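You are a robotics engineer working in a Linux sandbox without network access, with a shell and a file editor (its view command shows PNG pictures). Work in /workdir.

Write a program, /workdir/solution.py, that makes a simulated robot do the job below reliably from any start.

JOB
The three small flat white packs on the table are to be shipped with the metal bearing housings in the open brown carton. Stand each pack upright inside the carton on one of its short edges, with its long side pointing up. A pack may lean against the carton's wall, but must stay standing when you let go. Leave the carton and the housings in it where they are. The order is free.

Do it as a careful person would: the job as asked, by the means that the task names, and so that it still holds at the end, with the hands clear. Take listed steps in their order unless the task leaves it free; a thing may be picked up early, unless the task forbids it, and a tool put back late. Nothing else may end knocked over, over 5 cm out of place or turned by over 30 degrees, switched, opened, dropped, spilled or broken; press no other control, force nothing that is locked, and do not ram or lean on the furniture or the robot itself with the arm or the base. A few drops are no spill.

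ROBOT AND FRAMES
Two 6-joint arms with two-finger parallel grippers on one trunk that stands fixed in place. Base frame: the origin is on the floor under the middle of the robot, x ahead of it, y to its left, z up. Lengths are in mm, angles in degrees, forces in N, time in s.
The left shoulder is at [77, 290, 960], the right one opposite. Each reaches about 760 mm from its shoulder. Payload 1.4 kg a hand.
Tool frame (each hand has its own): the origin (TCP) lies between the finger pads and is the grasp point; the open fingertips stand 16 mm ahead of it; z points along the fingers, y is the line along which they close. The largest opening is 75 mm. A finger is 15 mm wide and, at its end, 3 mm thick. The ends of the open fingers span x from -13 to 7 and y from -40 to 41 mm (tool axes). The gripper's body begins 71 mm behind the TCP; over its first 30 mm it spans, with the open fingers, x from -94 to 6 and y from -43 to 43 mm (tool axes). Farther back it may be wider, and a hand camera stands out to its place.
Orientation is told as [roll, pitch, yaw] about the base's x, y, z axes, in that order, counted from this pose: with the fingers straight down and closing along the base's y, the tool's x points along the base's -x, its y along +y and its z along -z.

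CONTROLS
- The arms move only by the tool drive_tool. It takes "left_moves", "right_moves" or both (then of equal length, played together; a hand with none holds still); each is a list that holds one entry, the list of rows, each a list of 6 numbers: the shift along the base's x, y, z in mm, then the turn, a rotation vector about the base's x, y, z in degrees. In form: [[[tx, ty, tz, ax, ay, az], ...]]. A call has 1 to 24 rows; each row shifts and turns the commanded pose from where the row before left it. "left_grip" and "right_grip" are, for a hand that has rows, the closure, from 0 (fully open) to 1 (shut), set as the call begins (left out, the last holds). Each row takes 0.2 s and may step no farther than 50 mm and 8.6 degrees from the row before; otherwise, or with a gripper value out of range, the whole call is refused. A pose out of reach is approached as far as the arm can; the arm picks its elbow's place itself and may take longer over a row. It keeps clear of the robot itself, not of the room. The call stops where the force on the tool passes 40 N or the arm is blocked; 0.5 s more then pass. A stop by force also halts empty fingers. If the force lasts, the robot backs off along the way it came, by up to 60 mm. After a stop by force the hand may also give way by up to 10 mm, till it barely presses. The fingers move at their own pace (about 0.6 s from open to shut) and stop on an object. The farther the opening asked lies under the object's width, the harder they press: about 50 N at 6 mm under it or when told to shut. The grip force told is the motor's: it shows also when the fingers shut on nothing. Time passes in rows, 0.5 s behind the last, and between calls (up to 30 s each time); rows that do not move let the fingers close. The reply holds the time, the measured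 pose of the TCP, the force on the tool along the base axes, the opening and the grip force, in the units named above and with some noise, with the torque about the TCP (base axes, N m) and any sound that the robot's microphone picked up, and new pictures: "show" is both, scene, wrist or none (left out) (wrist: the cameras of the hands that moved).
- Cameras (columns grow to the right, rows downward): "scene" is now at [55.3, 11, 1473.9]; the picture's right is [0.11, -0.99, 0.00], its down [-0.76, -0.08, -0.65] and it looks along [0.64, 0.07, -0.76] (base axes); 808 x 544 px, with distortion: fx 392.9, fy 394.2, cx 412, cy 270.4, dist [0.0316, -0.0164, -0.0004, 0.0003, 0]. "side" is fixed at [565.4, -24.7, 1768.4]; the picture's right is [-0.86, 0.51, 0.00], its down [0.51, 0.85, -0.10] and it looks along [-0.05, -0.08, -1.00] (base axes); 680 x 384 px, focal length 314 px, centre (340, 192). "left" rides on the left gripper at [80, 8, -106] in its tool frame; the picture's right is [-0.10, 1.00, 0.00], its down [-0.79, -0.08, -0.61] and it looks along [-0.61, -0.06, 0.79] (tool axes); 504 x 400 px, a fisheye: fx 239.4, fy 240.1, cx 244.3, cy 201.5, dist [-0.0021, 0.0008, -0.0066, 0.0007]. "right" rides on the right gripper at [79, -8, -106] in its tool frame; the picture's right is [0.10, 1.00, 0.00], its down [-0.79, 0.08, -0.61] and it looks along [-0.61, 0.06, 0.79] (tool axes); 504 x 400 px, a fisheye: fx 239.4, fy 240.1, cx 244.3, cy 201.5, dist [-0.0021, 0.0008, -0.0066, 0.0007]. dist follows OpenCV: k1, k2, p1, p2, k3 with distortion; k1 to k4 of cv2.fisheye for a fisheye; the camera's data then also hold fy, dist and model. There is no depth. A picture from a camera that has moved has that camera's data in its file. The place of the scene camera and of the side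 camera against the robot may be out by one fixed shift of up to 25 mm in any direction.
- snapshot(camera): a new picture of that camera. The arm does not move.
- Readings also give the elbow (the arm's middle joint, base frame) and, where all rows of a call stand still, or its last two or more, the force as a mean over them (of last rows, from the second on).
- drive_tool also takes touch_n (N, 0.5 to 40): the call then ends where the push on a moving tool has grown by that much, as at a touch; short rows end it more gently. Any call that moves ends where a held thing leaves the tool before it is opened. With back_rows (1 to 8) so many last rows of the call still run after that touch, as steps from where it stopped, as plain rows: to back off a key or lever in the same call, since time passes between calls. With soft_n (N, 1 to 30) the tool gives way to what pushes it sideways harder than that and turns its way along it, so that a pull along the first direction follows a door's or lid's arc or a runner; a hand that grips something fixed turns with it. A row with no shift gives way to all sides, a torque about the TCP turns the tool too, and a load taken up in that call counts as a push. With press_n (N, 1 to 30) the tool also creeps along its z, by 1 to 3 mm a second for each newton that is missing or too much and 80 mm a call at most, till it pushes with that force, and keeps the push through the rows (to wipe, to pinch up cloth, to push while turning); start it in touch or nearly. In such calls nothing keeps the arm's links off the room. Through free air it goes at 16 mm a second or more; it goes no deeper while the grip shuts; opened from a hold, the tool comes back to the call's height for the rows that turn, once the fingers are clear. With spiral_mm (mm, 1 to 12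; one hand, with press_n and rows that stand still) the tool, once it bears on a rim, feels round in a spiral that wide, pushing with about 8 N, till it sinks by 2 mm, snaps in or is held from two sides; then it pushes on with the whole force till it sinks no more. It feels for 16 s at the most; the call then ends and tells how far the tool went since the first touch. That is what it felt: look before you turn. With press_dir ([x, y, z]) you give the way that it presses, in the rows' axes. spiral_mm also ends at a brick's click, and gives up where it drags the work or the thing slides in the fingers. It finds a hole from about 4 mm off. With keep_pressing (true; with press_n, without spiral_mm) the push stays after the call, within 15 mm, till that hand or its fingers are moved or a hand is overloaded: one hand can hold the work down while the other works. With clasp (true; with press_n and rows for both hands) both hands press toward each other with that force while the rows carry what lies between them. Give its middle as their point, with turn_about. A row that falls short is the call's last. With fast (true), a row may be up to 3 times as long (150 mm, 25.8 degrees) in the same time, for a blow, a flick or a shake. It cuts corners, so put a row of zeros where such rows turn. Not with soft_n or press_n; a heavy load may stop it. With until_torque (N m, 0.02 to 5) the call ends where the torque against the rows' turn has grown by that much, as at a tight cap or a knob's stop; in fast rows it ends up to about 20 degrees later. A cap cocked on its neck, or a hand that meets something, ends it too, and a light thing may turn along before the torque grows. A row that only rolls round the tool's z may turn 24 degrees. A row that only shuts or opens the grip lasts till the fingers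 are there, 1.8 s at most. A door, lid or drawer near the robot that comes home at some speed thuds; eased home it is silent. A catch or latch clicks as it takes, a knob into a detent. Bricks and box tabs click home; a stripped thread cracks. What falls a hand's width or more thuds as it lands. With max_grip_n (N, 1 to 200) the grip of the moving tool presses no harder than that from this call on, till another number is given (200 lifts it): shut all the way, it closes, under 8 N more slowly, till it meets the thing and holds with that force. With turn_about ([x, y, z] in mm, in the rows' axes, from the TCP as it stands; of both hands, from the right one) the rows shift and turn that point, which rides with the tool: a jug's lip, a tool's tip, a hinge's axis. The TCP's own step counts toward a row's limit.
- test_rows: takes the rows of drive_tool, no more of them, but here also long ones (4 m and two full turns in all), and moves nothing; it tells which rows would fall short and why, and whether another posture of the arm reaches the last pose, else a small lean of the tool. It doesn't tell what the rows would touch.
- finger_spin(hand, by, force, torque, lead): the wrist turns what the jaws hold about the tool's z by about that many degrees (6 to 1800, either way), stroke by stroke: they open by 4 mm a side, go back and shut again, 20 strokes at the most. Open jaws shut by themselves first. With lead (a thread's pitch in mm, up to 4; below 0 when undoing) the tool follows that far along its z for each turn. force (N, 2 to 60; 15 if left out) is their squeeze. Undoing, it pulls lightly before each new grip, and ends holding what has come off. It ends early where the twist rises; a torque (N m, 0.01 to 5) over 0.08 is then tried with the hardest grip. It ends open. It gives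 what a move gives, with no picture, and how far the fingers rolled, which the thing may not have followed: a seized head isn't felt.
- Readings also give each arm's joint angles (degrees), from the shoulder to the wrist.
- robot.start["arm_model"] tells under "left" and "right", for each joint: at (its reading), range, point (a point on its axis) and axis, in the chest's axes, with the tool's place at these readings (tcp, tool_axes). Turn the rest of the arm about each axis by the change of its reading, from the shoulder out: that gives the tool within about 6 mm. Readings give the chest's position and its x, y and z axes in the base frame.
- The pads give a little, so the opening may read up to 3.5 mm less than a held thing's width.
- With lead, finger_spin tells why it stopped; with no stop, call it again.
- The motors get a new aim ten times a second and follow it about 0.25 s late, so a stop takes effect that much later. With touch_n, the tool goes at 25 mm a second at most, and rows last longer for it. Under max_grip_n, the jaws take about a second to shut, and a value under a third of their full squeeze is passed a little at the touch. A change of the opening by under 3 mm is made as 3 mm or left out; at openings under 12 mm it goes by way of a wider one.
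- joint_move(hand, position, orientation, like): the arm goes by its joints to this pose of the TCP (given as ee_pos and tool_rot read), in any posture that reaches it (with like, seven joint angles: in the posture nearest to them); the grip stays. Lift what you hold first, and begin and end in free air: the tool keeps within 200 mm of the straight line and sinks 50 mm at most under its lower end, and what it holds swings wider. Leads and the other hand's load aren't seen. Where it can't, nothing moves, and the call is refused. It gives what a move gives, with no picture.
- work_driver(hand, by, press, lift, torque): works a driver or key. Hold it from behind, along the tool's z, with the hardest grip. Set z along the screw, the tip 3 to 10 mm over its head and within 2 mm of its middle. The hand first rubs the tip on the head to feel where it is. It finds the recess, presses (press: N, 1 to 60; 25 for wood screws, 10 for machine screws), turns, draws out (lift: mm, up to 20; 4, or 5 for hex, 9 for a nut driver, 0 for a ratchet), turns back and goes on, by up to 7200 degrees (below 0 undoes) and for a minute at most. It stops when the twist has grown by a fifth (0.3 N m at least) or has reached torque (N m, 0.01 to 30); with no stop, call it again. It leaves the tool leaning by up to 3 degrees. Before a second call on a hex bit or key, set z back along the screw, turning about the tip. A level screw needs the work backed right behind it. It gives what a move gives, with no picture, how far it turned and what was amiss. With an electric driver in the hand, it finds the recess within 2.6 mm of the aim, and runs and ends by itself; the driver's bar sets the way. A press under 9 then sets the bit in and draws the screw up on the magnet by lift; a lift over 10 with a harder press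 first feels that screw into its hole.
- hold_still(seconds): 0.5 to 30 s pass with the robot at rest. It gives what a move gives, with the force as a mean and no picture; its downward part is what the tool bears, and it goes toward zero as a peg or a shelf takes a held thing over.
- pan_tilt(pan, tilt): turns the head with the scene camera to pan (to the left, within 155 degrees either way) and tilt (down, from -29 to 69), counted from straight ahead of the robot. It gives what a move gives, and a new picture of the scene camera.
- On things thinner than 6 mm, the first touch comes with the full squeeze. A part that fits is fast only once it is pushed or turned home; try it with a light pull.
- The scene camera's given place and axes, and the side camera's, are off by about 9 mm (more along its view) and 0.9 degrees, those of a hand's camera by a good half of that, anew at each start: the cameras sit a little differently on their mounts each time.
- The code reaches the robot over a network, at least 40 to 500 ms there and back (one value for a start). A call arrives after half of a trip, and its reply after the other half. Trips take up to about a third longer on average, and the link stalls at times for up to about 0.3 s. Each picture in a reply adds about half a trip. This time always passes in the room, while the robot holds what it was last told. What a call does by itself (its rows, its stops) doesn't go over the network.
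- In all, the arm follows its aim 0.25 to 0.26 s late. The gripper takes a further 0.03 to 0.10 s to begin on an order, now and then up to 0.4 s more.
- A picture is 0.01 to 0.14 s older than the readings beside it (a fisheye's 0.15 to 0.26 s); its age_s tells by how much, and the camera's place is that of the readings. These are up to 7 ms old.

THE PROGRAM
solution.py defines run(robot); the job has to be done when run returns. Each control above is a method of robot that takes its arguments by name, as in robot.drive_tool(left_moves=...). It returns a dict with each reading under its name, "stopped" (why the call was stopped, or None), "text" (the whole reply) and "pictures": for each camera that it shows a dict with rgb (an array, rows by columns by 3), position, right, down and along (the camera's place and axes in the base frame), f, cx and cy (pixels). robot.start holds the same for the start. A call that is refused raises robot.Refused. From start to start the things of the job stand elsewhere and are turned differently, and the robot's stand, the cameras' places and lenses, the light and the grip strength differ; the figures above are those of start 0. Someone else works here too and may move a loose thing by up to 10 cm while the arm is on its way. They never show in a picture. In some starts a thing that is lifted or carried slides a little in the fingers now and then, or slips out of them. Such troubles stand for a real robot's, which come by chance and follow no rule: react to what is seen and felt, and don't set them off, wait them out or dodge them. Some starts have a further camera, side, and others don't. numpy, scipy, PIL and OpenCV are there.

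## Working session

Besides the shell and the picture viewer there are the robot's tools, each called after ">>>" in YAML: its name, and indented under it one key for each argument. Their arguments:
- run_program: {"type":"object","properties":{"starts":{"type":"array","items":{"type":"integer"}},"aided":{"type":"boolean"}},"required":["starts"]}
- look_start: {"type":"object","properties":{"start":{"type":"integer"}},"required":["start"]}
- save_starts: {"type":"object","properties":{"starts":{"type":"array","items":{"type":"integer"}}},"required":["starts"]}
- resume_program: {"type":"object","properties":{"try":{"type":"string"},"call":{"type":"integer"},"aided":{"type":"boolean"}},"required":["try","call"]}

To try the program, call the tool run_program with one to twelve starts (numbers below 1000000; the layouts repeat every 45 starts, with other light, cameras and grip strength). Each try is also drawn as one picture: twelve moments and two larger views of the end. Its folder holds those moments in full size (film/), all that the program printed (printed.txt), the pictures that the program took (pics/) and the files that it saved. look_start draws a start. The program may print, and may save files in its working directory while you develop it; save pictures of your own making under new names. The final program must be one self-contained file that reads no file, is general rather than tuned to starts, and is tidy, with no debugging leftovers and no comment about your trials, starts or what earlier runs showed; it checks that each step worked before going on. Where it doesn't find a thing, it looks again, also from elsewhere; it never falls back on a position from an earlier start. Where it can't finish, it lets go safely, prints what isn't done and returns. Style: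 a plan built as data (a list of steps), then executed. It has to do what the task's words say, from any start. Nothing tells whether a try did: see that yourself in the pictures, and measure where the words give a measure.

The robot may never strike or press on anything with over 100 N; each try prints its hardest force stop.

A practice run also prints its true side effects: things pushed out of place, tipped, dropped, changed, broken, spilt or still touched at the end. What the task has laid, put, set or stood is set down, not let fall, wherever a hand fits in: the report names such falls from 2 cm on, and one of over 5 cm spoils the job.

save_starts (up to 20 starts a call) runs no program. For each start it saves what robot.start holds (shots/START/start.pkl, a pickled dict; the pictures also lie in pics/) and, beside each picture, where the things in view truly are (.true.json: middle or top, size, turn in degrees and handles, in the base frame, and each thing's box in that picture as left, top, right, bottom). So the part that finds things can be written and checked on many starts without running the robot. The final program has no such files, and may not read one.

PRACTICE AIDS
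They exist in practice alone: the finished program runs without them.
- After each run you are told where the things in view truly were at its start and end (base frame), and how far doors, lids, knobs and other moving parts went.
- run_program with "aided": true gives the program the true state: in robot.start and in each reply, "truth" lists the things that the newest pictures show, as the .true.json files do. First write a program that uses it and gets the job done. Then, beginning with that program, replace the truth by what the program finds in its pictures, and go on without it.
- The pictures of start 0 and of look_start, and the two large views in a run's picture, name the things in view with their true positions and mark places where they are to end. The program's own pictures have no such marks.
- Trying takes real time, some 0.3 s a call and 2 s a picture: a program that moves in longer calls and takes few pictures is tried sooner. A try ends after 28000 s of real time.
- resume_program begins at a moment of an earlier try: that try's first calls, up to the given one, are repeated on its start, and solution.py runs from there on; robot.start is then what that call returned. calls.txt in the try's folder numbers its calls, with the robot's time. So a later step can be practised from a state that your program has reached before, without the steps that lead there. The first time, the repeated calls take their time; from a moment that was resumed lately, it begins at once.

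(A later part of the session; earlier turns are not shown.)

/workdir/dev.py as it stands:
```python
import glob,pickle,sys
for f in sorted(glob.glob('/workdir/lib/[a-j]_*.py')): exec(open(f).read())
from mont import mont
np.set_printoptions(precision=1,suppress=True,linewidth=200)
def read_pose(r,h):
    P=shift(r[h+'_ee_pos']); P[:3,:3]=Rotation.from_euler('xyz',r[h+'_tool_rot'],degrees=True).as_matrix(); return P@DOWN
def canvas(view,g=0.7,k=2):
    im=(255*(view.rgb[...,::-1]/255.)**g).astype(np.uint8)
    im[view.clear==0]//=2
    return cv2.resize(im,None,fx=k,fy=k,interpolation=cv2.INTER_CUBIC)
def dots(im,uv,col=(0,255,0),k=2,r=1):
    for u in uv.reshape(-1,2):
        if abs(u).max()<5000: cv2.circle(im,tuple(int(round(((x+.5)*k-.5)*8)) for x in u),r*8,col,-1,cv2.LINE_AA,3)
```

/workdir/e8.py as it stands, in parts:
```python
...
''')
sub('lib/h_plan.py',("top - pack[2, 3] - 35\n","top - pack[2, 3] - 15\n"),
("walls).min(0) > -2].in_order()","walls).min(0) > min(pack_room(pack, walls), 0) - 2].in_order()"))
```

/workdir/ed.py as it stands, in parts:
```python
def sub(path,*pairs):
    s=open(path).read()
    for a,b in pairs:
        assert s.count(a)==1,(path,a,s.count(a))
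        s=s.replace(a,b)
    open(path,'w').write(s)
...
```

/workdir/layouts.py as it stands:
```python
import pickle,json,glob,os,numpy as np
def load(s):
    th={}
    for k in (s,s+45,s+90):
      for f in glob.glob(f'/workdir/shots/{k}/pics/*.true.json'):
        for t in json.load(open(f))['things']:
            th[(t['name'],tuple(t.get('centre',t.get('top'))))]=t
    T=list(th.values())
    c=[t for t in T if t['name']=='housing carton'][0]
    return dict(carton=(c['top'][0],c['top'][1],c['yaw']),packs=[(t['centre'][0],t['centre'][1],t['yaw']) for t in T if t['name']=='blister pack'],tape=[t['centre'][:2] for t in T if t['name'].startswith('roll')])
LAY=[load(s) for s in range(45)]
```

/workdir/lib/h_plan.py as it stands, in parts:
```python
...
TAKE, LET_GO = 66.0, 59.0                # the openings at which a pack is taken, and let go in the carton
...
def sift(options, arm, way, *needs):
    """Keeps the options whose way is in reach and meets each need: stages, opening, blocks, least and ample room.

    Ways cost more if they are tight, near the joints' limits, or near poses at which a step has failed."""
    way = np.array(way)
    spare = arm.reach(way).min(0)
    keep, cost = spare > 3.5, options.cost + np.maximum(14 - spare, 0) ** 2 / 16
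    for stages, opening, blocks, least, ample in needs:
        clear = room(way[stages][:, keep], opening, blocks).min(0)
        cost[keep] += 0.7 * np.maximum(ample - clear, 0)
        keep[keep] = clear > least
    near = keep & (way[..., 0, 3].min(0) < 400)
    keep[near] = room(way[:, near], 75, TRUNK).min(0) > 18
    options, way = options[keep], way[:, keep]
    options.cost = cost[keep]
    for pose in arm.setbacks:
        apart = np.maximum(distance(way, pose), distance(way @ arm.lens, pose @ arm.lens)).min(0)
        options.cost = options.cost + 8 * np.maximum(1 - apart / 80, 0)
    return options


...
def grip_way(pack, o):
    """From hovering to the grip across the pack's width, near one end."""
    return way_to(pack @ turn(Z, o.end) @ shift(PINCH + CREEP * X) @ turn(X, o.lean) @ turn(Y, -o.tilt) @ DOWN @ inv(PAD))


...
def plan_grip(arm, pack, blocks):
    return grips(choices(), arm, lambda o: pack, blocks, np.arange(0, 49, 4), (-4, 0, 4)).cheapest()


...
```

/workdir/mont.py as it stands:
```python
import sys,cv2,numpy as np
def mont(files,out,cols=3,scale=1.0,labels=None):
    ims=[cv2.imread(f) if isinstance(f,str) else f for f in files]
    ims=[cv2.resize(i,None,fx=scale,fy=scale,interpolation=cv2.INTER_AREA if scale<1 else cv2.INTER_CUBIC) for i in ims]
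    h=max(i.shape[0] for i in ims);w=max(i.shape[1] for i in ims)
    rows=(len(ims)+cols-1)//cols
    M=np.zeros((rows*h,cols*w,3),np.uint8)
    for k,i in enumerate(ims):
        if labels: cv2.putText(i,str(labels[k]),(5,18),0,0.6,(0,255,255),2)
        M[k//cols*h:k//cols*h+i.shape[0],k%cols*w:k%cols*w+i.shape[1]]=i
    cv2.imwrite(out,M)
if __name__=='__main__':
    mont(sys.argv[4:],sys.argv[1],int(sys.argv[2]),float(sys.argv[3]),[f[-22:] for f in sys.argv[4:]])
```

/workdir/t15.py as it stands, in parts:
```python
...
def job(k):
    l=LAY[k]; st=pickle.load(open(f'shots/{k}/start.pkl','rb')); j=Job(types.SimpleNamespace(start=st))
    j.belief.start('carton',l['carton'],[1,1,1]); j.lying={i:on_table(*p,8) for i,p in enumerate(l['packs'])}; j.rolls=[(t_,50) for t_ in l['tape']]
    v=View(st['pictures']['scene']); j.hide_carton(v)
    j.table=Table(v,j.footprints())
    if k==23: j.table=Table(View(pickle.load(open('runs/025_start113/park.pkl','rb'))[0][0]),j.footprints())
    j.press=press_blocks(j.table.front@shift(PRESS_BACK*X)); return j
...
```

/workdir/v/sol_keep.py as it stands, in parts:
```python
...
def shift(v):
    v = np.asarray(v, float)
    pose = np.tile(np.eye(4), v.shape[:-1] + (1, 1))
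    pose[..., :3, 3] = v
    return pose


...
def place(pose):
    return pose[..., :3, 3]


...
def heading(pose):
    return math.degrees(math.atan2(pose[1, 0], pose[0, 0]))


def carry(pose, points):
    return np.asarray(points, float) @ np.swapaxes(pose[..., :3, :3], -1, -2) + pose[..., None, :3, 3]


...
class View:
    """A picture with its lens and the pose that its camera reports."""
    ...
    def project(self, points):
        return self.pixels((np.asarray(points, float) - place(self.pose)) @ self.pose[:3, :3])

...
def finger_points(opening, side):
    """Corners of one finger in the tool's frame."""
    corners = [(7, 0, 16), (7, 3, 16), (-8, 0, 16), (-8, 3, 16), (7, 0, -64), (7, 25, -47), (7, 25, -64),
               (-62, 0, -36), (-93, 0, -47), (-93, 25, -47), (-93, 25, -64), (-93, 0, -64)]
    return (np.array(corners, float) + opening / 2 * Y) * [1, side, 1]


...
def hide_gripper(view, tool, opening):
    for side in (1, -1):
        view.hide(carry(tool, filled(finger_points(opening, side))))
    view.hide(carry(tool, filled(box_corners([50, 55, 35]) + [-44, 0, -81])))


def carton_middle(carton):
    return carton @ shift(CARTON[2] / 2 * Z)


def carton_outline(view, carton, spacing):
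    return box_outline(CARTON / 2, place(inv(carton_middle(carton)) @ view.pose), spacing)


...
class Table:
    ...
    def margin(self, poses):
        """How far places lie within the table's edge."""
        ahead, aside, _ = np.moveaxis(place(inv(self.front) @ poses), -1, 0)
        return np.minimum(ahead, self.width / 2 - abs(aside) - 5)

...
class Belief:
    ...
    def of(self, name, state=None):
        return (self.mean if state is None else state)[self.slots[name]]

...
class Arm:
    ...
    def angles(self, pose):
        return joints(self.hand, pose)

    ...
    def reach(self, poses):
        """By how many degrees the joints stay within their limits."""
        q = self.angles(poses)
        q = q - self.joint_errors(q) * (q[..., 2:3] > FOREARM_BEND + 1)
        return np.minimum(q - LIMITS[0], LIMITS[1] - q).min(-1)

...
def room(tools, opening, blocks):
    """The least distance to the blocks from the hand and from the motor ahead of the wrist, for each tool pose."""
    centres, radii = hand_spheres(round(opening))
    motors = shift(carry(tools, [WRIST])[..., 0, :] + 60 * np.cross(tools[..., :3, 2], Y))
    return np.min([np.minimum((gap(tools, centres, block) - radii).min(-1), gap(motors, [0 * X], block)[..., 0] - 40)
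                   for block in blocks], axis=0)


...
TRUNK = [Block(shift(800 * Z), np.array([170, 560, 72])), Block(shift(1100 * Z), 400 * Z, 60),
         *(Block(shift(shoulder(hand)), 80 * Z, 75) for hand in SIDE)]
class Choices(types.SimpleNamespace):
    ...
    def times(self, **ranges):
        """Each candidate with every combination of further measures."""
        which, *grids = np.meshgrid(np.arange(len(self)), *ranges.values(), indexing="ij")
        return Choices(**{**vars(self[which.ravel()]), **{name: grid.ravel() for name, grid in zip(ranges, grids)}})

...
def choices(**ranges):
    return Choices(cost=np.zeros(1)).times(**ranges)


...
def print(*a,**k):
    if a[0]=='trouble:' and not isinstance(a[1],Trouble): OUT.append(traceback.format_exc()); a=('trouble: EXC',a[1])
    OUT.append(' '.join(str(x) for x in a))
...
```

View /workdir/runs/055_start248/film.png

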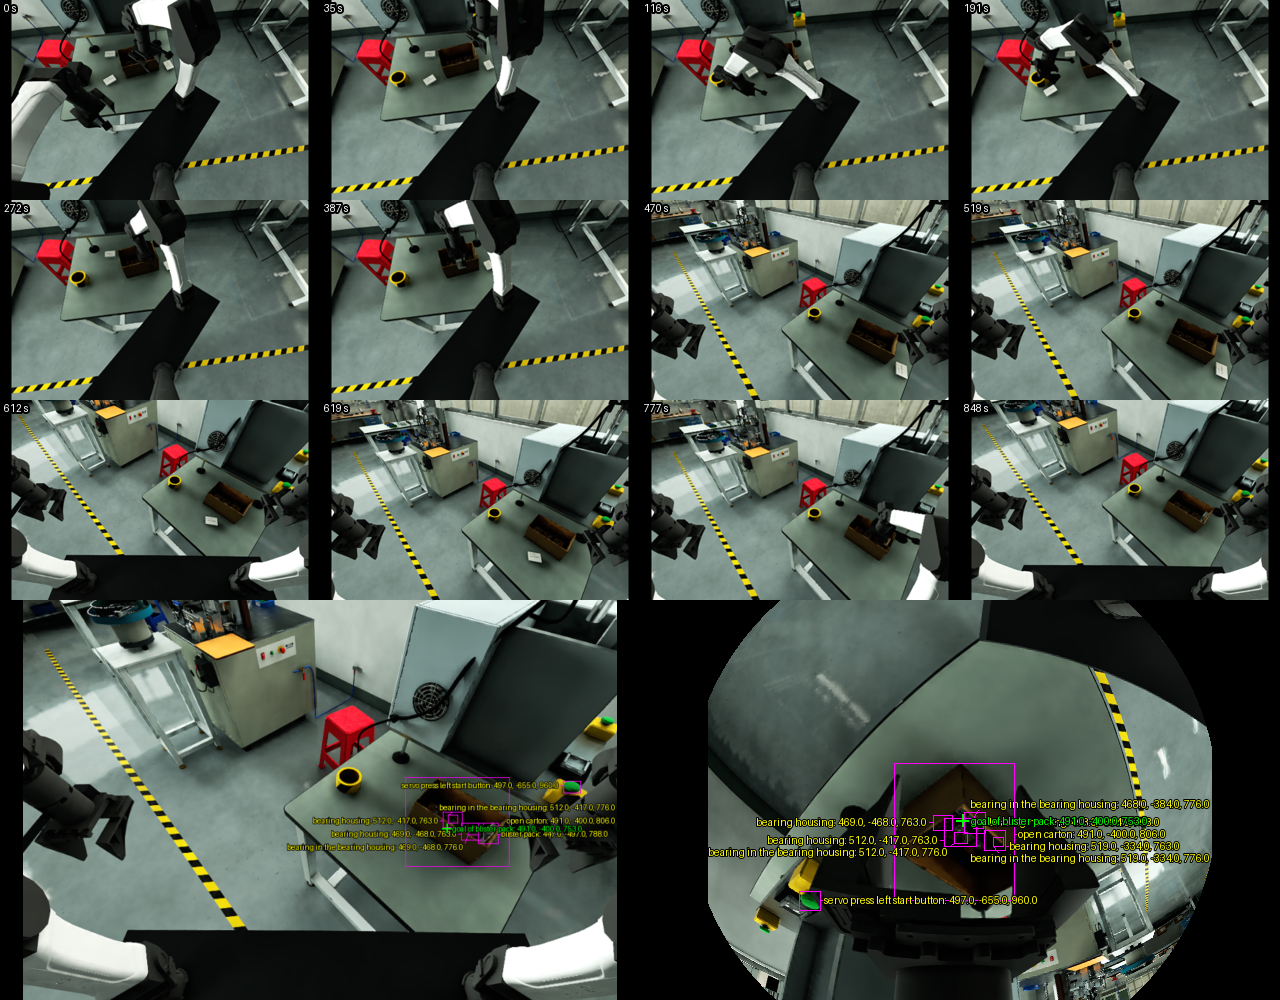

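```bash
cd /workdir && cat > t101.py <<'E'
from t15 import *
j=job(23); print(j.belief.of('carton'),[ (place(p).round(),round(heading(p))) for p in j.lying.values()])
pack=j.lying[[n for n,p in j.lying.items() if p[0,3]<350][0]]
n=[n for n,p in j.lying.items() if p[0,3]<350][0]
print('margin',j.table.margin(pack), place(j.table.front), heading(j.table.front), j.table.width)
for hand,arm in j.arms.items():
  blocks=j.blocks(*j.lying)
  o=choices().times(end=(0,180),tilt=np.arange(0,49,8),lean=(-4,0,4))
  way=np.array(grip_way(pack,o)); way=np.concatenate([way,[shift(30*Z)@way[-1]]])
  sp=arm.reach(way).min(0); r0=room(way[:1],75,blocks).min(0); r1=room(way[1:],TAKE,blocks).min(0); tr=room(way,75,TRUNK).min(0)
  if hand=='right':
    for i in range(len(o)): print(hand,o.end[i],o.tilt[i],o.lean[i],'spare %.0f hover %.0f take %.0f trunk %.0f'%(sp[i],r0[i],r1[i],tr[i]), arm.angles(way[3,i]).round())
E
OMP_NUM_THREADS=1 python t101.py
```

```text
[ 465. -405. -124.] [(array([ 312., -521.,  758.]), 152), (array([ 699., -345.,  758.]), -135), (array([ 540., -195.,  758.]), 76)]
margin 25.51700669652155 [355.5 -91.8 750. ] -46.00000000000001 720
right 0 0 -4 spare -45 hover -13 take 13 trunk 44 [-44.  28. 123.  31.  86. 163.]
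right 0 0 0 spare -48 hover -9 take 9 trunk 47 [-42.  27. 124.  29.  90. 166.]
right 0 0 4 spare -50 hover -6 take 3 trunk 49 [-40.  26. 125.  28.  94. 168.]
right 0 8 -4 spare -46 hover -4 take 12 trunk 53 [-43.  32. 113.  43.  88. 164.]
right 0 8 0 spare -49 hover -4 take 8 trunk 55 [-41.  32. 114.  42.  92. 167.]
right 0 8 4 spare -52 hover -4 take 2 trunk 57 [-39.  31. 115.  41.  95. 169.]
right 0 16 -4 spare -47 hover -14 take -13 trunk 62 [-42.  38. 103.  55.  90. 165.]
right 0 16 0 spare -51 hover -9 take -8 trunk 64 [-40.  38. 104.  54.  93. 168.]
right 0 16 4 spare -54 hover -4 take -3 trunk 67 [-38.  37. 105.  53.  97. 171.]
right 0 24 -4 spare -48 hover -42 take -34 trunk 72 [-41.  45.  92.  67.  92. 166.]
right 0 24 0 spare -52 hover -37 take -31 trunk 75 [-40.  44.  93.  66.  95. 169.]
right 0 24 4 spare -55 hover -32 take -27 trunk 78 [-38.  44.  94.  65.  98. 173.]
right 0 32 -4 spare -50 hover -73 take -70 trunk 84 [-40.  53.  80.  79.  93. 167.]
right 0 32 0 spare -53 hover -67 take -64 trunk 86 [-39.  52.  81.  78.  96. 171.]
right 0 32 4 spare -57 hover -61 take -58 trunk 90 [-37.  52.  82.  77.  98. 174.]
right 0 40 -4 spare -51 hover -107 take -91 trunk 97 [-40.  62.  67.  92.  94. 168.]
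right 0 40 0 spare -55 hover -102 take -91 trunk 99 [-38.  61.  68.  91.  97. 172.]
right 0 40 4 spare -58 hover -96 take -91 trunk 102 [-37.  60.  69.  90.  99. 176.]
right 0 48 -4 spare -52 hover -103 take -67 trunk 111 [-39.  72.  50. 106.  96. 170.]
right 0 48 0 spare -56 hover -103 take -68 trunk 113 [-38.  71.  52. 105.  97. 173.]
right 0 48 4 spare -60 hover -103 take -67 trunk 116 [-36.  71.  53. 104.  99. 177.]
right 180 0 -4 spare 35 hover 6 take -2 trunk 38 [-38.  34. 111.  34.  94. -10.]
right 180 0 0 spare 34 hover 1 take 1 trunk 34 [-40.  35. 110.  35.  90. -12.]
right 180 0 4 spare 33 hover -4 take -4 trunk 30 [-42.  35. 109.  36.  86. -14.]
right 180 8 -4 spare 45 hover 20 take -0 trunk 21 [-39.  28. 121.  22.  92. -12.]
right 180 8 0 spare 44 hover 25 take 5 trunk 18 [-41.  28. 120.  24.  88. -13.]
right 180 8 4 spare 43 hover 26 take 10 trunk 14 [-43.  29. 119.  25.  84. -15.]
right 180 16 -4 spare 45 hover 21 take 0 trunk 8 [-40.  23. 130.  11.  90. -13.]
right 180 16 0 spare 46 hover 26 take 6 trunk 5 [-42.  23. 129.  12.  86. -14.]
right 180 16 4 spare 47 hover 32 take 12 trunk 2 [-45.  24. 128.  14.  82. -15.]
right 180 24 -4 spare 36 hover 25 take 1 trunk -10 [-41.  18. 139.  -2.  88. -14.]
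right 180 24 0 spare 37 hover 29 take 8 trunk -13 [-44.  19. 138.  -0.  84. -14.]
right 180 24 4 spare 38 hover 34 take 14 trunk -16 [-46.  20. 137.   2.  79. -15.]
right 180 32 -4 spare 27 hover 30 take 2 trunk -21 [-42.  16. 147. -15.  86. -14.]
right 180 32 0 spare 28 hover 34 take 9 trunk -23 [-45.  16. 146. -14.  81. -15.]
right 180 32 4 spare 29 hover 38 take 16 trunk -26 [-47.  17. 145. -12.  77. -15.]
right 180 40 -4 spare 17 hover 36 take 3 trunk -36 [-44.  16. 155. -31.  83. -15.]
right 180 40 0 spare 19 hover 39 take 11 trunk -37 [-47.  16. 154. -29.  78. -14.]
right 180 40 4 spare 20 hover 43 take 18 trunk -37 [-49.  17. 153. -27.  74. -14.]
right 180 48 -4 spare 9 hover 43 take 5 trunk -50 [-46.  20. 162. -49.  79. -15.]
right 180 48 0 spare 10 hover 45 take 13 trunk -51 [-48.  20. 161. -47.  75. -14.]
right 180 48 4 spare 12 hover 48 take 21 trunk -53 [-51.  20. 160. -45.  71. -13.]
```

```bash
cd /workdir && cp -r lib lib_v11 && python - <<'E'
from ed import *
sub('lib/h_plan.py',
("""    keep[near] = room(way[:, near], 75, TRUNK).min(0) > 18
""","""    clear = room(way[:, near], 75, TRUNK).min(0)
    cost[near] += 1.5 * np.maximum(18 - clear, 0)
    keep[near] = clear > 10
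"""),
("np.arange(0, 49, 4), (-4, 0, 4))","np.arange(0, 49, 4), (-6, -3, 0, 3, 6))"))
E
./mk.sh; (OMP_NUM_THREADS=1 python t15.py 23 40 41 42 43 44 > /tmp/a.txt & OMP_NUM_THREADS=1 python t15.py 6 7 13 31 37 24 > /tmp/b.txt; wait); cat /tmp/a.txt /tmp/b.txt; grep -n "get down to the pack" -B6 runs/055_start262/log.txt | cut -c1-170 | head -50
```

```text
2394 solution.py
23 25s  Dr100 .Gr44 ..P1 .L2 | Dr120 .Gr44 ..P1 .L2 | Dr200s .Gr48 ..P1 .L1 | 5s
40 14s  Gr44 .P4 .L9r7d9t24 | .Gr44 ..P4 .L6r7d9 | Dl180 .Gr44 ..P4 .L6r7 | 3s
41 22s  Gr44 P3 .L1 | Gl44 .P4 .L0 | Dl60 Gl44 P4 .L1 | 2s
42 10s  Gr44 .P5 .L3r7 | Gl44 ..P1 .L3 | Gl44 .P1 ..L1 | 3s
43 24s  Gr44 ..P2 .L1 | Gl44 .P2 .L0 | Dl40 .Gl44 ..P2 .L1 | 3s
44 26s  Gl44 ..P2 ..L0 | Gr40 P6 .L1 | Dl140 Gr44 ..P4 .L3 | 4s
6 17s  Gr44 P9 .L43r16d35 | Gl44 ..P9 .L37r7d35t24 | Gl44 ..P9 .L31r16d26 | 1s
7 19s  Gl44 .P3 .L14r11d16 | Dl40 Gl44 ..P4 .L6t-24 | Dr120 .Gl44 ..P4 .L6t24 | 3s
13 17s  Gl44 .P7 .L16r7d9t24 | Dl60 Gl44 ..P7 .L29r16d16t-24 | Gl32 ..P14 .L21r16d16 | 3s
31 14s  Gr44 ..P5 .L8t24 | Dl140 .Gr44 ..P5 .L19r11d16 | Dl300 .Gr44 .P6 .L11d9t-24 | 3s
37 18s  Gr44 ..P2 .L2 | Gl44 ..P1 .L2 | Gl44 ..P1 .L1 | 2s
24 18s  Gr44 P1 .L1 | Gl44 ..P2 .L1 | Gl36 .P7 .L1 | 3s
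67-  [25] carton 0.96  [534.3  25.3   8.1]
68-#137 t235.0 grip the pack with the left hand left 0
69-  [26] pack 1  [608.1 197.6 179.6] est(c) [ 97.7 159.5   8. ] true-est [-5.1  2.8  0. ] tilt 0
70-  [27] pack 1  [609.1 197.9 179.7] est(c) [ 98.9 159.4   8. ] true-est [-6.3  3.   0. ] tilt 0
71-  [28] pack 1  [609.7 197.9 179.7] est(c) [ 99.5 159.2   8. ] true-est [-6.9  3.2  0. ] tilt 0
72-    grip #149 n3 off [ 2.6 -2.6  5.4] F [-0.9 -0.7  6.2] w 65.6 q 101
73:trouble: the left hand does not get down to the pack
--
89-  stray 7.6 n4 tilt 3 up 87  est(c) [ 90.8 160.1  12.3] true-est [ 1.8  2.2 -4.3] tilt 0
90-#167 t290.3 grip the pack with the left hand left 0
91-  [39] pack 1  [611.6 186.   -1.5] est(c) [ 96.1 156.9   8. ] true-est [-3.5  5.5  0. ] tilt 0
92-  [40] pack 1  [612.1 186.6  -1.5] est(c) [ 96.7 157.2   8. ] true-est [-4.1  5.2  0. ] tilt 0
93-  [41] pack 1  [612.5 187.   -1.5] est(c) [ 97.3 157.6   8. ] true-est [-4.7  4.8  0. ] tilt 0
94-    grip #179 n3 off [ 4.7 -1.1  6.9] F [-1.9  0.4  3.8] w 65.8 q 101
95:trouble: the left hand does not get down to the pack
--
115-    drag #205 n3 off [ 3.6 -1.1  6.8] F [0.2 0.7 4.3] w 0.0 q 91
116-  [53] pack 1  [528.  189.6   0.2] est(c) [ 14.5 169.8   8. ] true-est [-2.1  9.7  0. ] tilt 0
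117-#210 t382.1 grip the pack with the left hand left 0
118-  [54] pack 1  [530.3 194.7   0.1] est(c) [ 17.4 174.6   8. ] true-est [-5.1  5.   0. ] tilt 0
119-  [55] pack 1  [530.8 195.9   0.4] est(c) [ 18.4 175.4   8. ] true-est [-6.   4.2  0. ] tilt 0
120-  [56] pack 1  [530.9 194.8   0.2] est(c) [ 18.5 174.    8. ] true-est [-6.2  5.6  0. ] tilt 0
121:trouble: the left hand does not get down to the pack
```

```bash
cd /workdir && sed -n '1,67p;121,140p' runs/055_start262/log.txt | sed -E 's/ +/ /g; s/\[ /[/g; s/est\(c\) //; s/true-est/e/; s/the //g' | cut -c1-150; grep -n "get down to the pack" -B4 runs/055_start249/log.txt runs/053_start246/log.txt | cut -c1-150
```

```text
#0 t0 survey table
 [0] carton 0.96 (14,) [554.2 40.5 9.5]
#3 t3.6 orient left arm left
 tips True [-1.1 -10.5 9.7 0.4 -0. -0.2]
 [1] carton 0.70 (70,) [550. 54.7 9.6]
 [2] carton 0.00 (25,) [550. 54.7 9.6]
 [3] carton 0.00 (25,) [550. 54.7 9.6]
 [4] carton 0.84 (25,) [549.9 55.4 9.6]
 [5] carton 0.84 [555.1 59.8 9.4]
 housings [(-68, -26), (-65, 26), (-1, 27), (4, -28), (65, 31), (66, -28)]
#17 t24.4 orient right arm right
 tips True [0.7 0.2 -8.3 0. 0.1 -0.5]
 [6] carton 0.89 (70,) [537.1 35.2 8.5]
 [7] carton 0.93 (25,) [536.2 34.6 8.4]
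#27 t40.9 survey table
 [8] carton 0.95 [536.2 34.9 8.5]
#29 t45.5 grip pack with right hand right 0
 [9] pack 1 [559.2 -187.4 8.4] [-9.6 -223.3 8. ] e [-1.6 3.9 0. ] tilt 0
 [10] pack 1 [556.9 -190.9 8.3] [-10.2 -224.1 8. ] e [-1. 4.7 0. ] tilt 0
 [11] pack 1 [557.2 -190.7 8.2] [-10.2 -224. 8. ] e [-1.1 4.7 0. ] tilt 0
#41 t84.1 turn pack upright right -9
 plan_pivot cost=2.2 wall=0.0 along=-24.0 tip=0.0 tilt=0.0 extra=0.0
 [12] carton 0.91 [534.6 31.6 8.5] swing 46.0 pinch [-20.2 0. 1.7] [-126.1 -24.2 172.3] e [1.1 0.5 -2.3] tilt 31 (was 46; )
 DRIFT #51 pivot [-17.8 -4.5 -9.5] q3 62.0
 DRIFT #52 settle [-18.9 -4.5 -10. ] q3 62.5
 DRIFT #53 settle [-19.8 -3.2 -8.5] q3 62.6
 DRIFT #54 settle [-18.9 -4.3 -8.2] q3 61.9
 [13] carton 0.89 [534.4 31.4 8.5] swing -14.2 pinch [-22.6 0. 3.6] [-145.2 -25.9 162.1] e [0.4 -0.4 0.9] tilt 90 (was -13; 1.50)
#56 t106.4 stand pack in carton right cost=2.0 wall=1.0 along=18.0 tip=-12.0 lean=6.0 rest=3.0 drop=0.0 arch=10.0 slope=0.0 inward=28.0 hand=right
 [14] carton 0.89 [532.7 29.1 8.4] swing -13.0 pinch [-21. 0. 5.6] [-31.5 -27.6 160.6] e [0.5 1.6 -1.6] tilt 99 (was -14; 1.47)
 lower #60 n2 off [-0.5 -0.3 -1.4] F [0.6 -1.2 -2.5] w 49.8 q 45
 lower #61 n0 off [-0.9 1.2 0.9] F [0.9 0.8 0.6] w 49.8 q 52
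 [15] carton 0.80 [532.5 28.6 8.4] swing -13.0 pinch [-21. 0. 5.6] [-27.6 -48.5 92.4] e [0.1 1.5 -0.4] tilt 101
 lower #65 n2 off [-0.1 1. -2.4] F [-4.3 -2.6 -1.5] w 49.8 q 55
 lower #68 n2 off [-2. 2.4 -3.8] F [10.9 9.5 -1.1] w 49.8 q 52
 lower #71 n2 off [-1.9 0.2 -0.8] F [-0.2 0.7 -2.9] w 49.8 q 60
 lower #74 n2 off [2.2 0.5 1.5] F [-3.3 -0.6 2. ] w 49.8 q 58
#77 t139.6 check that pack stands cost=2.0 wall=1.0 along=18.0 tip=-12.0 lean=6.0 rest=3.0 drop=0.0 arch=10.0 slope=0.0 inward=28.0 hand=right out=4.0
 [16] carton 0.95 [532.1 28.1 8.4]
 standing 1.00/0.73 [1. 28. 7.] [-18. -57. 38.] e [-10. 2. 0.] tilt 90
#81 t146.9 grip pack with left hand left 1
 [17] pack 1 [580.4 309.1 42.8] [88.6 270.9 8. ] e [-2.2 6.3 0. ] tilt 0
 [18] pack 1 [579.3 306.4 42.8] [87.4 267.4 8. ] e [-0.9 9.8 0. ] tilt 0
 [19] pack 1 [580.2 306.1 42.8] [87.9 266.2 8. ] e [-1.5 11. 0. ] tilt 0
#96 t169.5 turn pack upright left -9
 plan_pivot cost=3.8 wall=0.0 along=0.0 tip=0.0 tilt=8.0 extra=0.0
 [20] carton 0.96 [531.7 30.6 8.4] swing 45.6 pinch [-18.5 0. 7.1] [-120.7 -0.4 171.9] e [4.6 4.6 -3.9] tilt 33 (was 46; )
 DRIFT #106 pivot [-16.7 1.6 -9.8] q3 64.1
 DRIFT #107 settle [-17.5 2.6 -10.6] q3 63.7
 DRIFT #108 settle [-17.9 1.7 -9.5] q3 64.4
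 DRIFT #109 settle [-18.1 1.6 -9. ] q3 64.5
 [21] carton 0.95 [531.6 30.5 8.4] swing -25.0 pinch [-26. -3. 4.6] [-142.8 8.1 159.3] e [5.2 0.9 -2.3] tilt 100 (was -13; 1.62)
#111 t190.9 stand pack in carton left cost=6.7 wall=3.0 along=18.0 tip=12.0 lean=6.0 rest=3.0 drop=0.0 arch=10.0 slope=0.0 inward=28.0 hand=left
 [22] carton 0.90 [533.1 27.9 8.2] swing -19.6 pinch [-28.6 -3. 4.4] [4.1 18.5 158.7] e [2.2 -0.3 -2.7] tilt 102 (was -25; 1.71)
 lower #114 n1 off [-0.2 1.4 1.9] F [3.1 -1.5 0.5] w 49.6 q 31
 lower #115 n0 off [-0.2 0.6 0.6] F [-4. 2.6 0.6] w 49.6 q 43
 [23] carton 0.81 [533.7 27.7 8.1] swing -19.6 pinch [-28.6 -3. 4.4] [8.7 48.9 89.6] e [1.9 0. -3.6] tilt 106
 lower #119 n2 off [1.6 -1.5 2.6] F [-4.7 1.5 -0.6] w 49.8 q 50
 lower #122 n2 off [-2.8 -1.5 -3.4] F [-6.8 3.3 -0.8] w 49.8 q 47
 lower #125 n2 off [-1.8 -0.3 -2.1] F [-4.9 3. -1. ] w 49.8 q 60
 lower #128 n2 off [1. 0.8 3.1] F [-2.3 1.9 1.8] w 49.8 q 59
#131 t224.1 check that pack stands cost=6.7 wall=3.0 along=18.0 tip=12.0 lean=6.0 rest=3.0 drop=0.0 arch=10.0 slope=0.0 inward=28.0 hand=left out=4.0 
 [24] carton 0.99 [534.2 25.4 8.1]
 standing 1.00/0.75 [3. 10.6 5.4] [18. 57. 38.] e [-6.1 -1.2 0. ] tilt 90
trouble: a pack stands too near place that was meant for next one
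#135 t231.5 survey table
 [25] carton 0.96 [534.3 25.3 8.1]
trouble: left hand does not get down to pack
#223 t399.9 survey table
 [57] carton 0.91 [535.7 19.7 7.5]
 [58] carton 0.93 [535.1 20.6 7.7]
 [59] carton 0.00 [535.1 20.6 7.7]
 [59] carton 0.96 (14,) [529.8 12.8 7.5]
 [60] carton 0.00 [529.8 12.8 7.5]
 [60] carton 0.94 (14,) [535.7 27.6 7.6]
 [61] carton 0.00 [535.7 27.6 7.6]
 [61] carton 0.91 (14,) [536. 20.9 7.6]
 [62] carton 0.73 [535.7 21. 7.6]
 [63] carton 0.84 [535.2 21.5 7.6]
 stray 7.6 n2 tilt 3 up 88 [12.8 177.6 8.6] e [-0.4 2. -0.6] tilt 0
 [64] carton 0.72 [535.2 21.6 7.6]
 [65] carton 0.95 [535.3 22. 7.5]
 [66] carton 0.81 [535.1 22.1 7.5]
 stray 7.4 n4 tilt 1 up 89 [11.6 176.5 10.8] e [0.8 3.1 -2.8] tilt 0
#240 t431.5 grip pack with left hand left 0
 [67] pack 1 [528.1 199.8 0.8] [16.4 177.2 8. ] e [-4. 2.4 0. ] tilt 0
 [68] pack 1 [528.2 199.7 0.8] [16.8 176.8 8. ] e [-4.4 2.8 0. ] tilt 0
runs/055_start249/log.txt-92-  [33] pack 1  [658.8 189.8 138.6] est(c) [ 23.6 284.7   8. ] true-est [-2.9  5.8  0. ] tilt 0
runs/055_start249/log.txt-93-  [34] pack 1  [659.4 189.3 138.7] est(c) [ 24.  284.6   8. ] true-est [-3.2  5.9  0. ] tilt 0
runs/055_start249/log.txt-94-  [35] pack 1  [660.3 189.1 138.7] est(c) [ 24.6 284.9   8. ] true-est [-3.8  5.6  0. ] tilt 0
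runs/055_start249/log.txt-95-    grip #201 n3 off [ 8.7  2.2 19. ] F [ 0.1  0.6 10.7] w 65.8 q 68
runs/055_start249/log.txt:96:trouble: the left hand does not get down to the pack
--
runs/053_start246/log.txt-22-  tips False [ 3.1 -1.6 -5.5 -0.5 -0.1  0. ]
runs/053_start246/log.txt-23-  [10] pack 1  [478.5 -39.2  14.5] est(c) [-130.6 -112.1    8. ] true-est [-0.3  0.4  0. ] tilt 0
runs/053_start246/log.txt-24-  [11] pack 1  [479.2 -38.8  14.4] est(c) [-129.7 -112.2    8. ] true-est [-1.2  0.5  0. ] tilt 0
runs/053_start246/log.txt-25-    grip #61 n3 off [ 3.3 -3.4  4.1] F [ 3.3 -5.7 -0.9] w 65.9 q 80
runs/053_start246/log.txt:26:trouble: the left hand does not get down to the pack
```

```bash
cd /workdir && ls runs/055_start262/pics | head -12; cat dev.py; grep -h "tips" runs/05[2-5]*/log.txt | sed -E 's/ +/ /g; s/\[ /[/g' | awk '{print $2,$3,$4,$5}' | tr -d '[' | sort -k3 -n | awk '{printf "%s(%s,%s,%s) ", substr($1,1,1),$2,$3,$4}'
```

```text
000_left.json
000_left.png
000_right.json
000_right.png
000_scene.json
000_scene.png
000_side.json
000_side.png
003_scene.json
003_scene.png
005_left.json
005_left.png
import glob,pickle,sys
for f in sorted(glob.glob('/workdir/lib/[a-j]_*.py')): exec(open(f).read())
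from mont import mont
np.set_printoptions(precision=1,suppress=True,linewidth=200)
def read_pose(r,h):
    P=shift(r[h+'_ee_pos']); P[:3,:3]=Rotation.from_euler('xyz',r[h+'_tool_rot'],degrees=True).as_matrix(); return P@DOWN
def canvas(view,g=0.7,k=2):
    im=(255*(view.rgb[...,::-1]/255.)**g).astype(np.uint8)
    im[view.clear==0]//=2
    return cv2.resize(im,None,fx=k,fy=k,interpolation=cv2.INTER_CUBIC)
def dots(im,uv,col=(0,255,0),k=2,r=1):
    for u in uv.reshape(-1,2):
        if abs(u).max()<5000: cv2.circle(im,tuple(int(round(((x+.5)*k-.5)*8)) for x in u),r*8,col,-1,cv2.LINE_AA,3)
T(-1.1,-10.5,9.7) T(-1.1,-7.9,3.7) T(4.8,-6.6,-1.1) T(4.4,-5.7,-7.9) T(2.5,-5.5,2.4) T(4.7,-5.5,1.5) T(3.2,-5.3,0.1) T(-5.8,-4.9,4.1) T(1.1,-4.9,-4.3) T(-4.,-4.8,-7.3) T(-2.9,-4.7,7.7) T(-1.8,-4.6,-3.6) T(-0.8,-4.3,6.3) T(0.6,-4.3,8.5) T(-0.8,-4.2,6.) T(-7.2,-4.,3.6) T(1.4,-4.,-2.5) T(1.9,-3.5,2.3) T(2.2,-3.3,-3.4) T(-4.,-3.1,-6.5) T(-1.1,-2.8,3.4) T(-1.4,-2.8,-9.5) T(0.6,-2.7,9.8) T(-3.,-2.6,-6.3) T(2.8,-2.6,-1.1) T(4.5,-2.5,3.7) T(-0.6,-2.3,9.5) T(0.8,-2.3,-11.3) T(-0.1,-2.,3.1) T(-4.4,-1.9,-11.6) T(4.7,-1.9,5.5) T(2.5,-1.8,-5.) F(-2.9,-1.7,4.) F(3.3,-1.7,-4.1) F(3.1,-1.6,-5.5) F(3.1,-1.4,-5.8) F(-1.1,-1.3,3.2) T(2.,-1.3,2.) T(3.5,-1.2,-1.5) T(-1.9,-1.1,7.) T(-0.7,-1.,0.7) F(2.6,-0.7,6.1) F(-2.5,-0.6,-6.8) F(3.2,-0.6,-6.9) T(-1.2,-0.6,8.3) T(2.7,-0.5,-3.9) T(0.7,-0.4,-8.3) T(0.1,-0.3,1.3) T(4.5,-0.2,-9.6) F(0.,0.,0.) F(0.,0.,0.) F(0.,0.,0.) F(0.,0.,0.) F(0.,0.,0.) F(0.,0.,0.) F(0.,0.,0.) F(0.,0.,0.) F(0.,0.,0.) F(0.,0.,0.) F(0.,0.,0.) F(0.,0.,0.) F(0.,0.,0.) F(0.,0.,0.) F(0.,0.,0.) T(0.1,-0.,5.2) T(2.9,0.1,-6.) T(0.7,0.2,-8.3) T(-0.2,0.3,8.9) T(-1.1,0.3,7.5) T(-3.6,0.3,4.7) T(0.3,0.3,-2.7) F(2.1,0.4,5.3) F(2.8,0.6,3.7) T(-0.3,0.7,-4.1) T(2.5,0.7,1.7) T(-2.6,0.9,2.3) T(-0.1,1.2,3.) T(0.6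,1.3,-8.4) T(0.2,1.4,11.3) T(-1.4,1.5,-0.6) T(4.8,1.6,-3.6) T(-6.3,2.1,-0.3) T(7.9,2.1,-3.3) T(3.9,2.2,-1.1) T(-3.9,2.6,-3.4) T(1.8,2.7,5.5) T(5.2,2.7,-9.6) T(3.4,3.,-3.3) T(0.3,3.2,-7.3) T(-2.1,3.3,-7.2) T(-3.1,3.3,0.1) F(-4.7,3.5,-4.9) F(-5.8,3.5,-9.8) T(-6.1,4.2,-4.) T(-2.4,4.4,-1.5) T(-3.1,5.6,5.4) T(2.9,7.,0.6) T(0.4,7.5,-6.4) 
```

```bash
cd /workdir && cat > t102.py <<'E'
from dev import *
run=sys.argv[1]; L=pickle.load(open(f'runs/{run}/log.pkl','rb')); ims=[]
for i in map(int,sys.argv[2:]):
    e=L[i]; v=View(e['pic']); v.pose=e['cam']; hide_gripper(v,e['tool'],e['opening']); im=canvas(v,0.6,2)
    p,_,_=carton_outline(v,e['carton'],8.0); dots(im,v.project(carry(carton_middle(e['carton']),p)))
    ims.append(im[80:720,150:850])
rows=[np.hstack((ims+[ims[0]*0])[i:i+2]) for i in range(0,len(ims),2)]
cv2.imwrite('v/a.png',np.vstack(rows))
E
OMP_NUM_THREADS=1 python t102.py 055_start262 1 2 3 4; grep -i "open carton" -m2 runs/055_start262/printed.txt; python - <<'E'
import pickle
L=pickle.load(open('/workdir/runs/055_start262/log.pkl','rb'))
print([t for t in L[1]['truth'] if t['name']=='open carton'])
E
```

```text
[{'name': 'open carton', 'centre': [536.0, 39.0, 806.0], 'size': [224.0, 144.0, 112.0], 'yaw': 10.0, 'tilt': 0, 'foot_top_z': [750.0, 862.0]}]
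```

View /workdir/v/a.png

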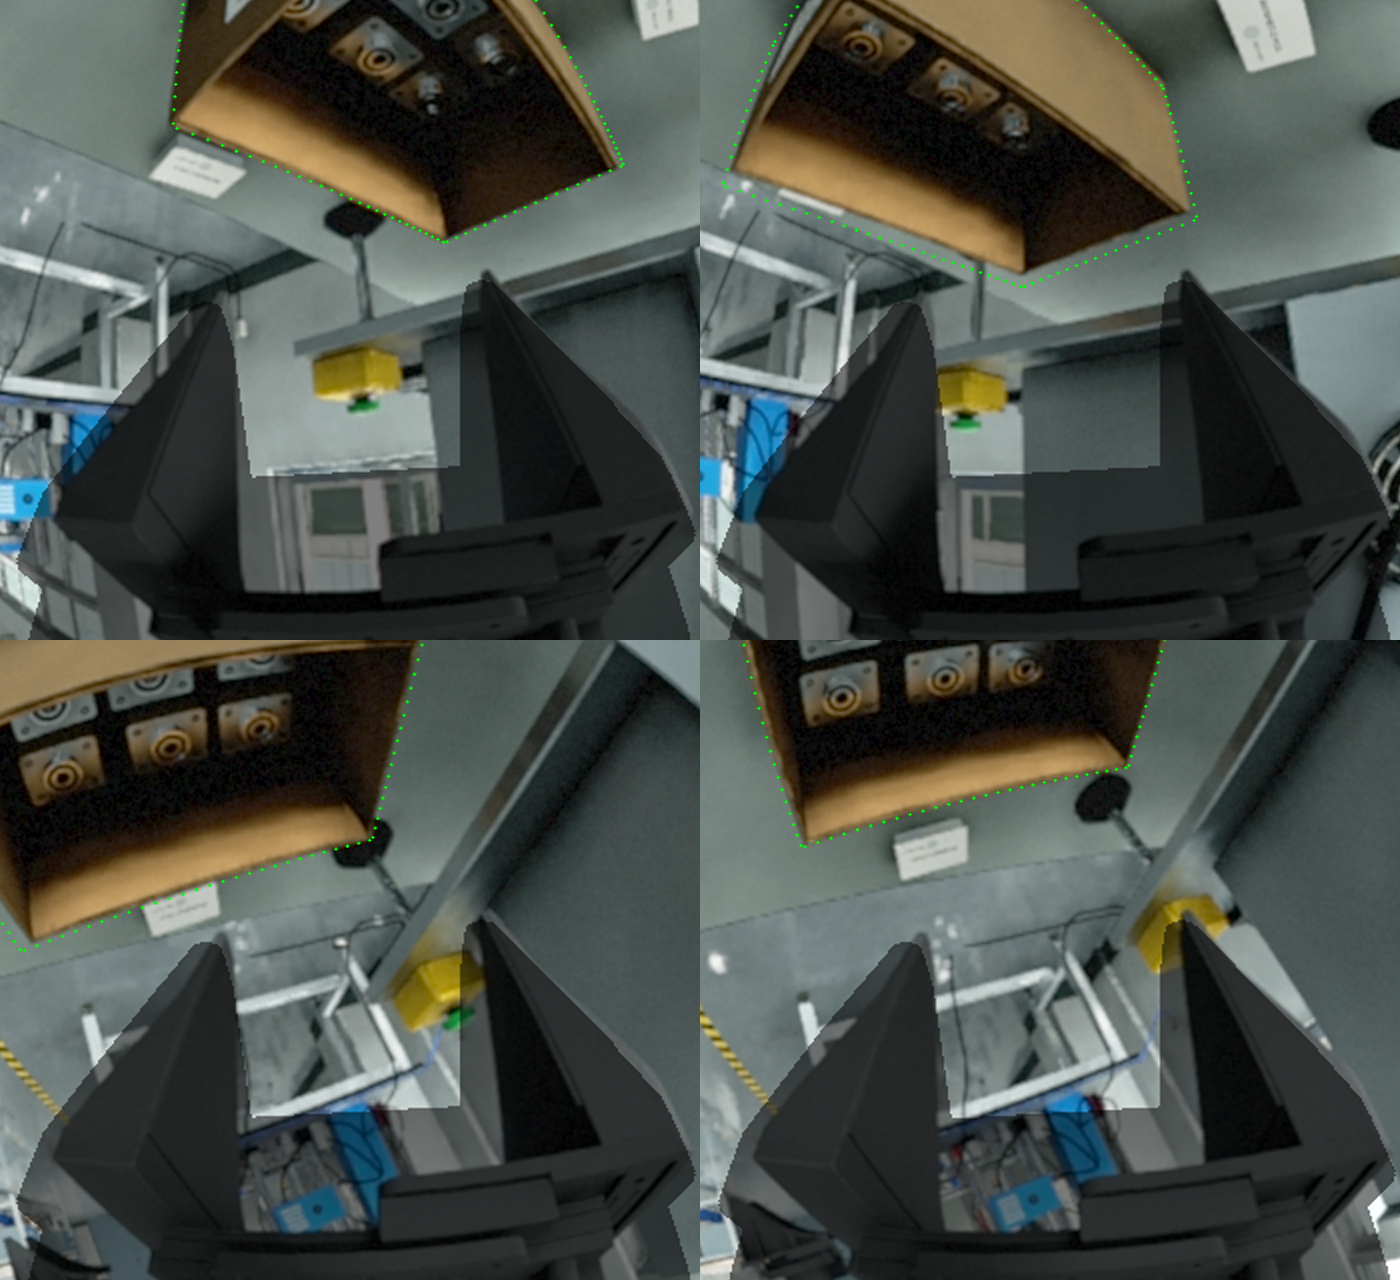

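```bash
cd /workdir && ls runs/055_start262/pics | sed -n '11,20p'; head -12 runs/055_start262/calls.txt | cut -c1-150; cat > t103.py <<'E'
from dev import *
import json
from PIL import Image
def pic(p):
    d=json.load(open(p+'.json')); d['rgb']=np.array(Image.open(p+'.png').convert('RGB')); return d
run,a,b,i=sys.argv[1:5]
L=pickle.load(open(f'runs/{run}/log.pkl','rb')); e=L[int(i)]
B,V=View(pic(f'runs/{run}/pics/{a}')),View(pic(f'runs/{run}/pics/{b}'))
print(e['mount'][:3,3])
lens=shift([80,8,-106]); lens[:3,:3]=np.array([[-0.10,1,0],[-0.79,-0.08,-0.61],[-0.61,-0.06,0.79]]).T
V.pose=e['mount']; ims=[canvas(B,0.5,4),canvas(V,0.5,4)]
for s in (1,-1):
    dots(ims[1],V.project(finger_points(75,s)[:4]),k=4,r=2)
cv2.imwrite('v/a.png',np.vstack([im[600:1050,450:1550] for im in ims]))
E
OMP_NUM_THREADS=1 python t103.py 055_start262 005_left 007_left 1
```

```text
005_left.json
005_left.png
008_left.json
008_left.png
010_left.json
010_left.png
013_left.json
013_left.png
015_left.json
015_left.png
1 2.0 s drive_tool
2 3.6 s drive_tool
3 3.9 s snapshot
4 7.6 s drive_tool
5 7.9 s snapshot
6 9.9 s drive_tool
7 10.2 s snapshot
8 14.1 s drive_tool
9 14.3 s snapshot
10 16.4 s drive_tool
11 16.6 s snapshot
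12 19.2 s drive_toolTraceback (most recent call last):
  File "/workdir/t103.py", line 8, in <module>
    B,V=View(pic(f'runs/{run}/pics/{a}')),View(pic(f'runs/{run}/pics/{b}'))
                                               ~~~^^^^^^^^^^^^^^^^^^^^^^^^
  File "/workdir/t103.py", line 5, in pic
    d=json.load(open(p+'.json')); d['rgb']=np.array(Image.open(p+'.png').convert('RGB')); return d
                ~~~~^^^^^^^^^^^
FileNotFoundError: [Errno 2] No such file or directory: 'runs/055_start262/pics/007_left.json'
```

```bash
cd /workdir && OMP_NUM_THREADS=1 python t103.py 055_start262 005_left 008_left 1
```

```text
[ 82.4   6.8 -92.5]
```

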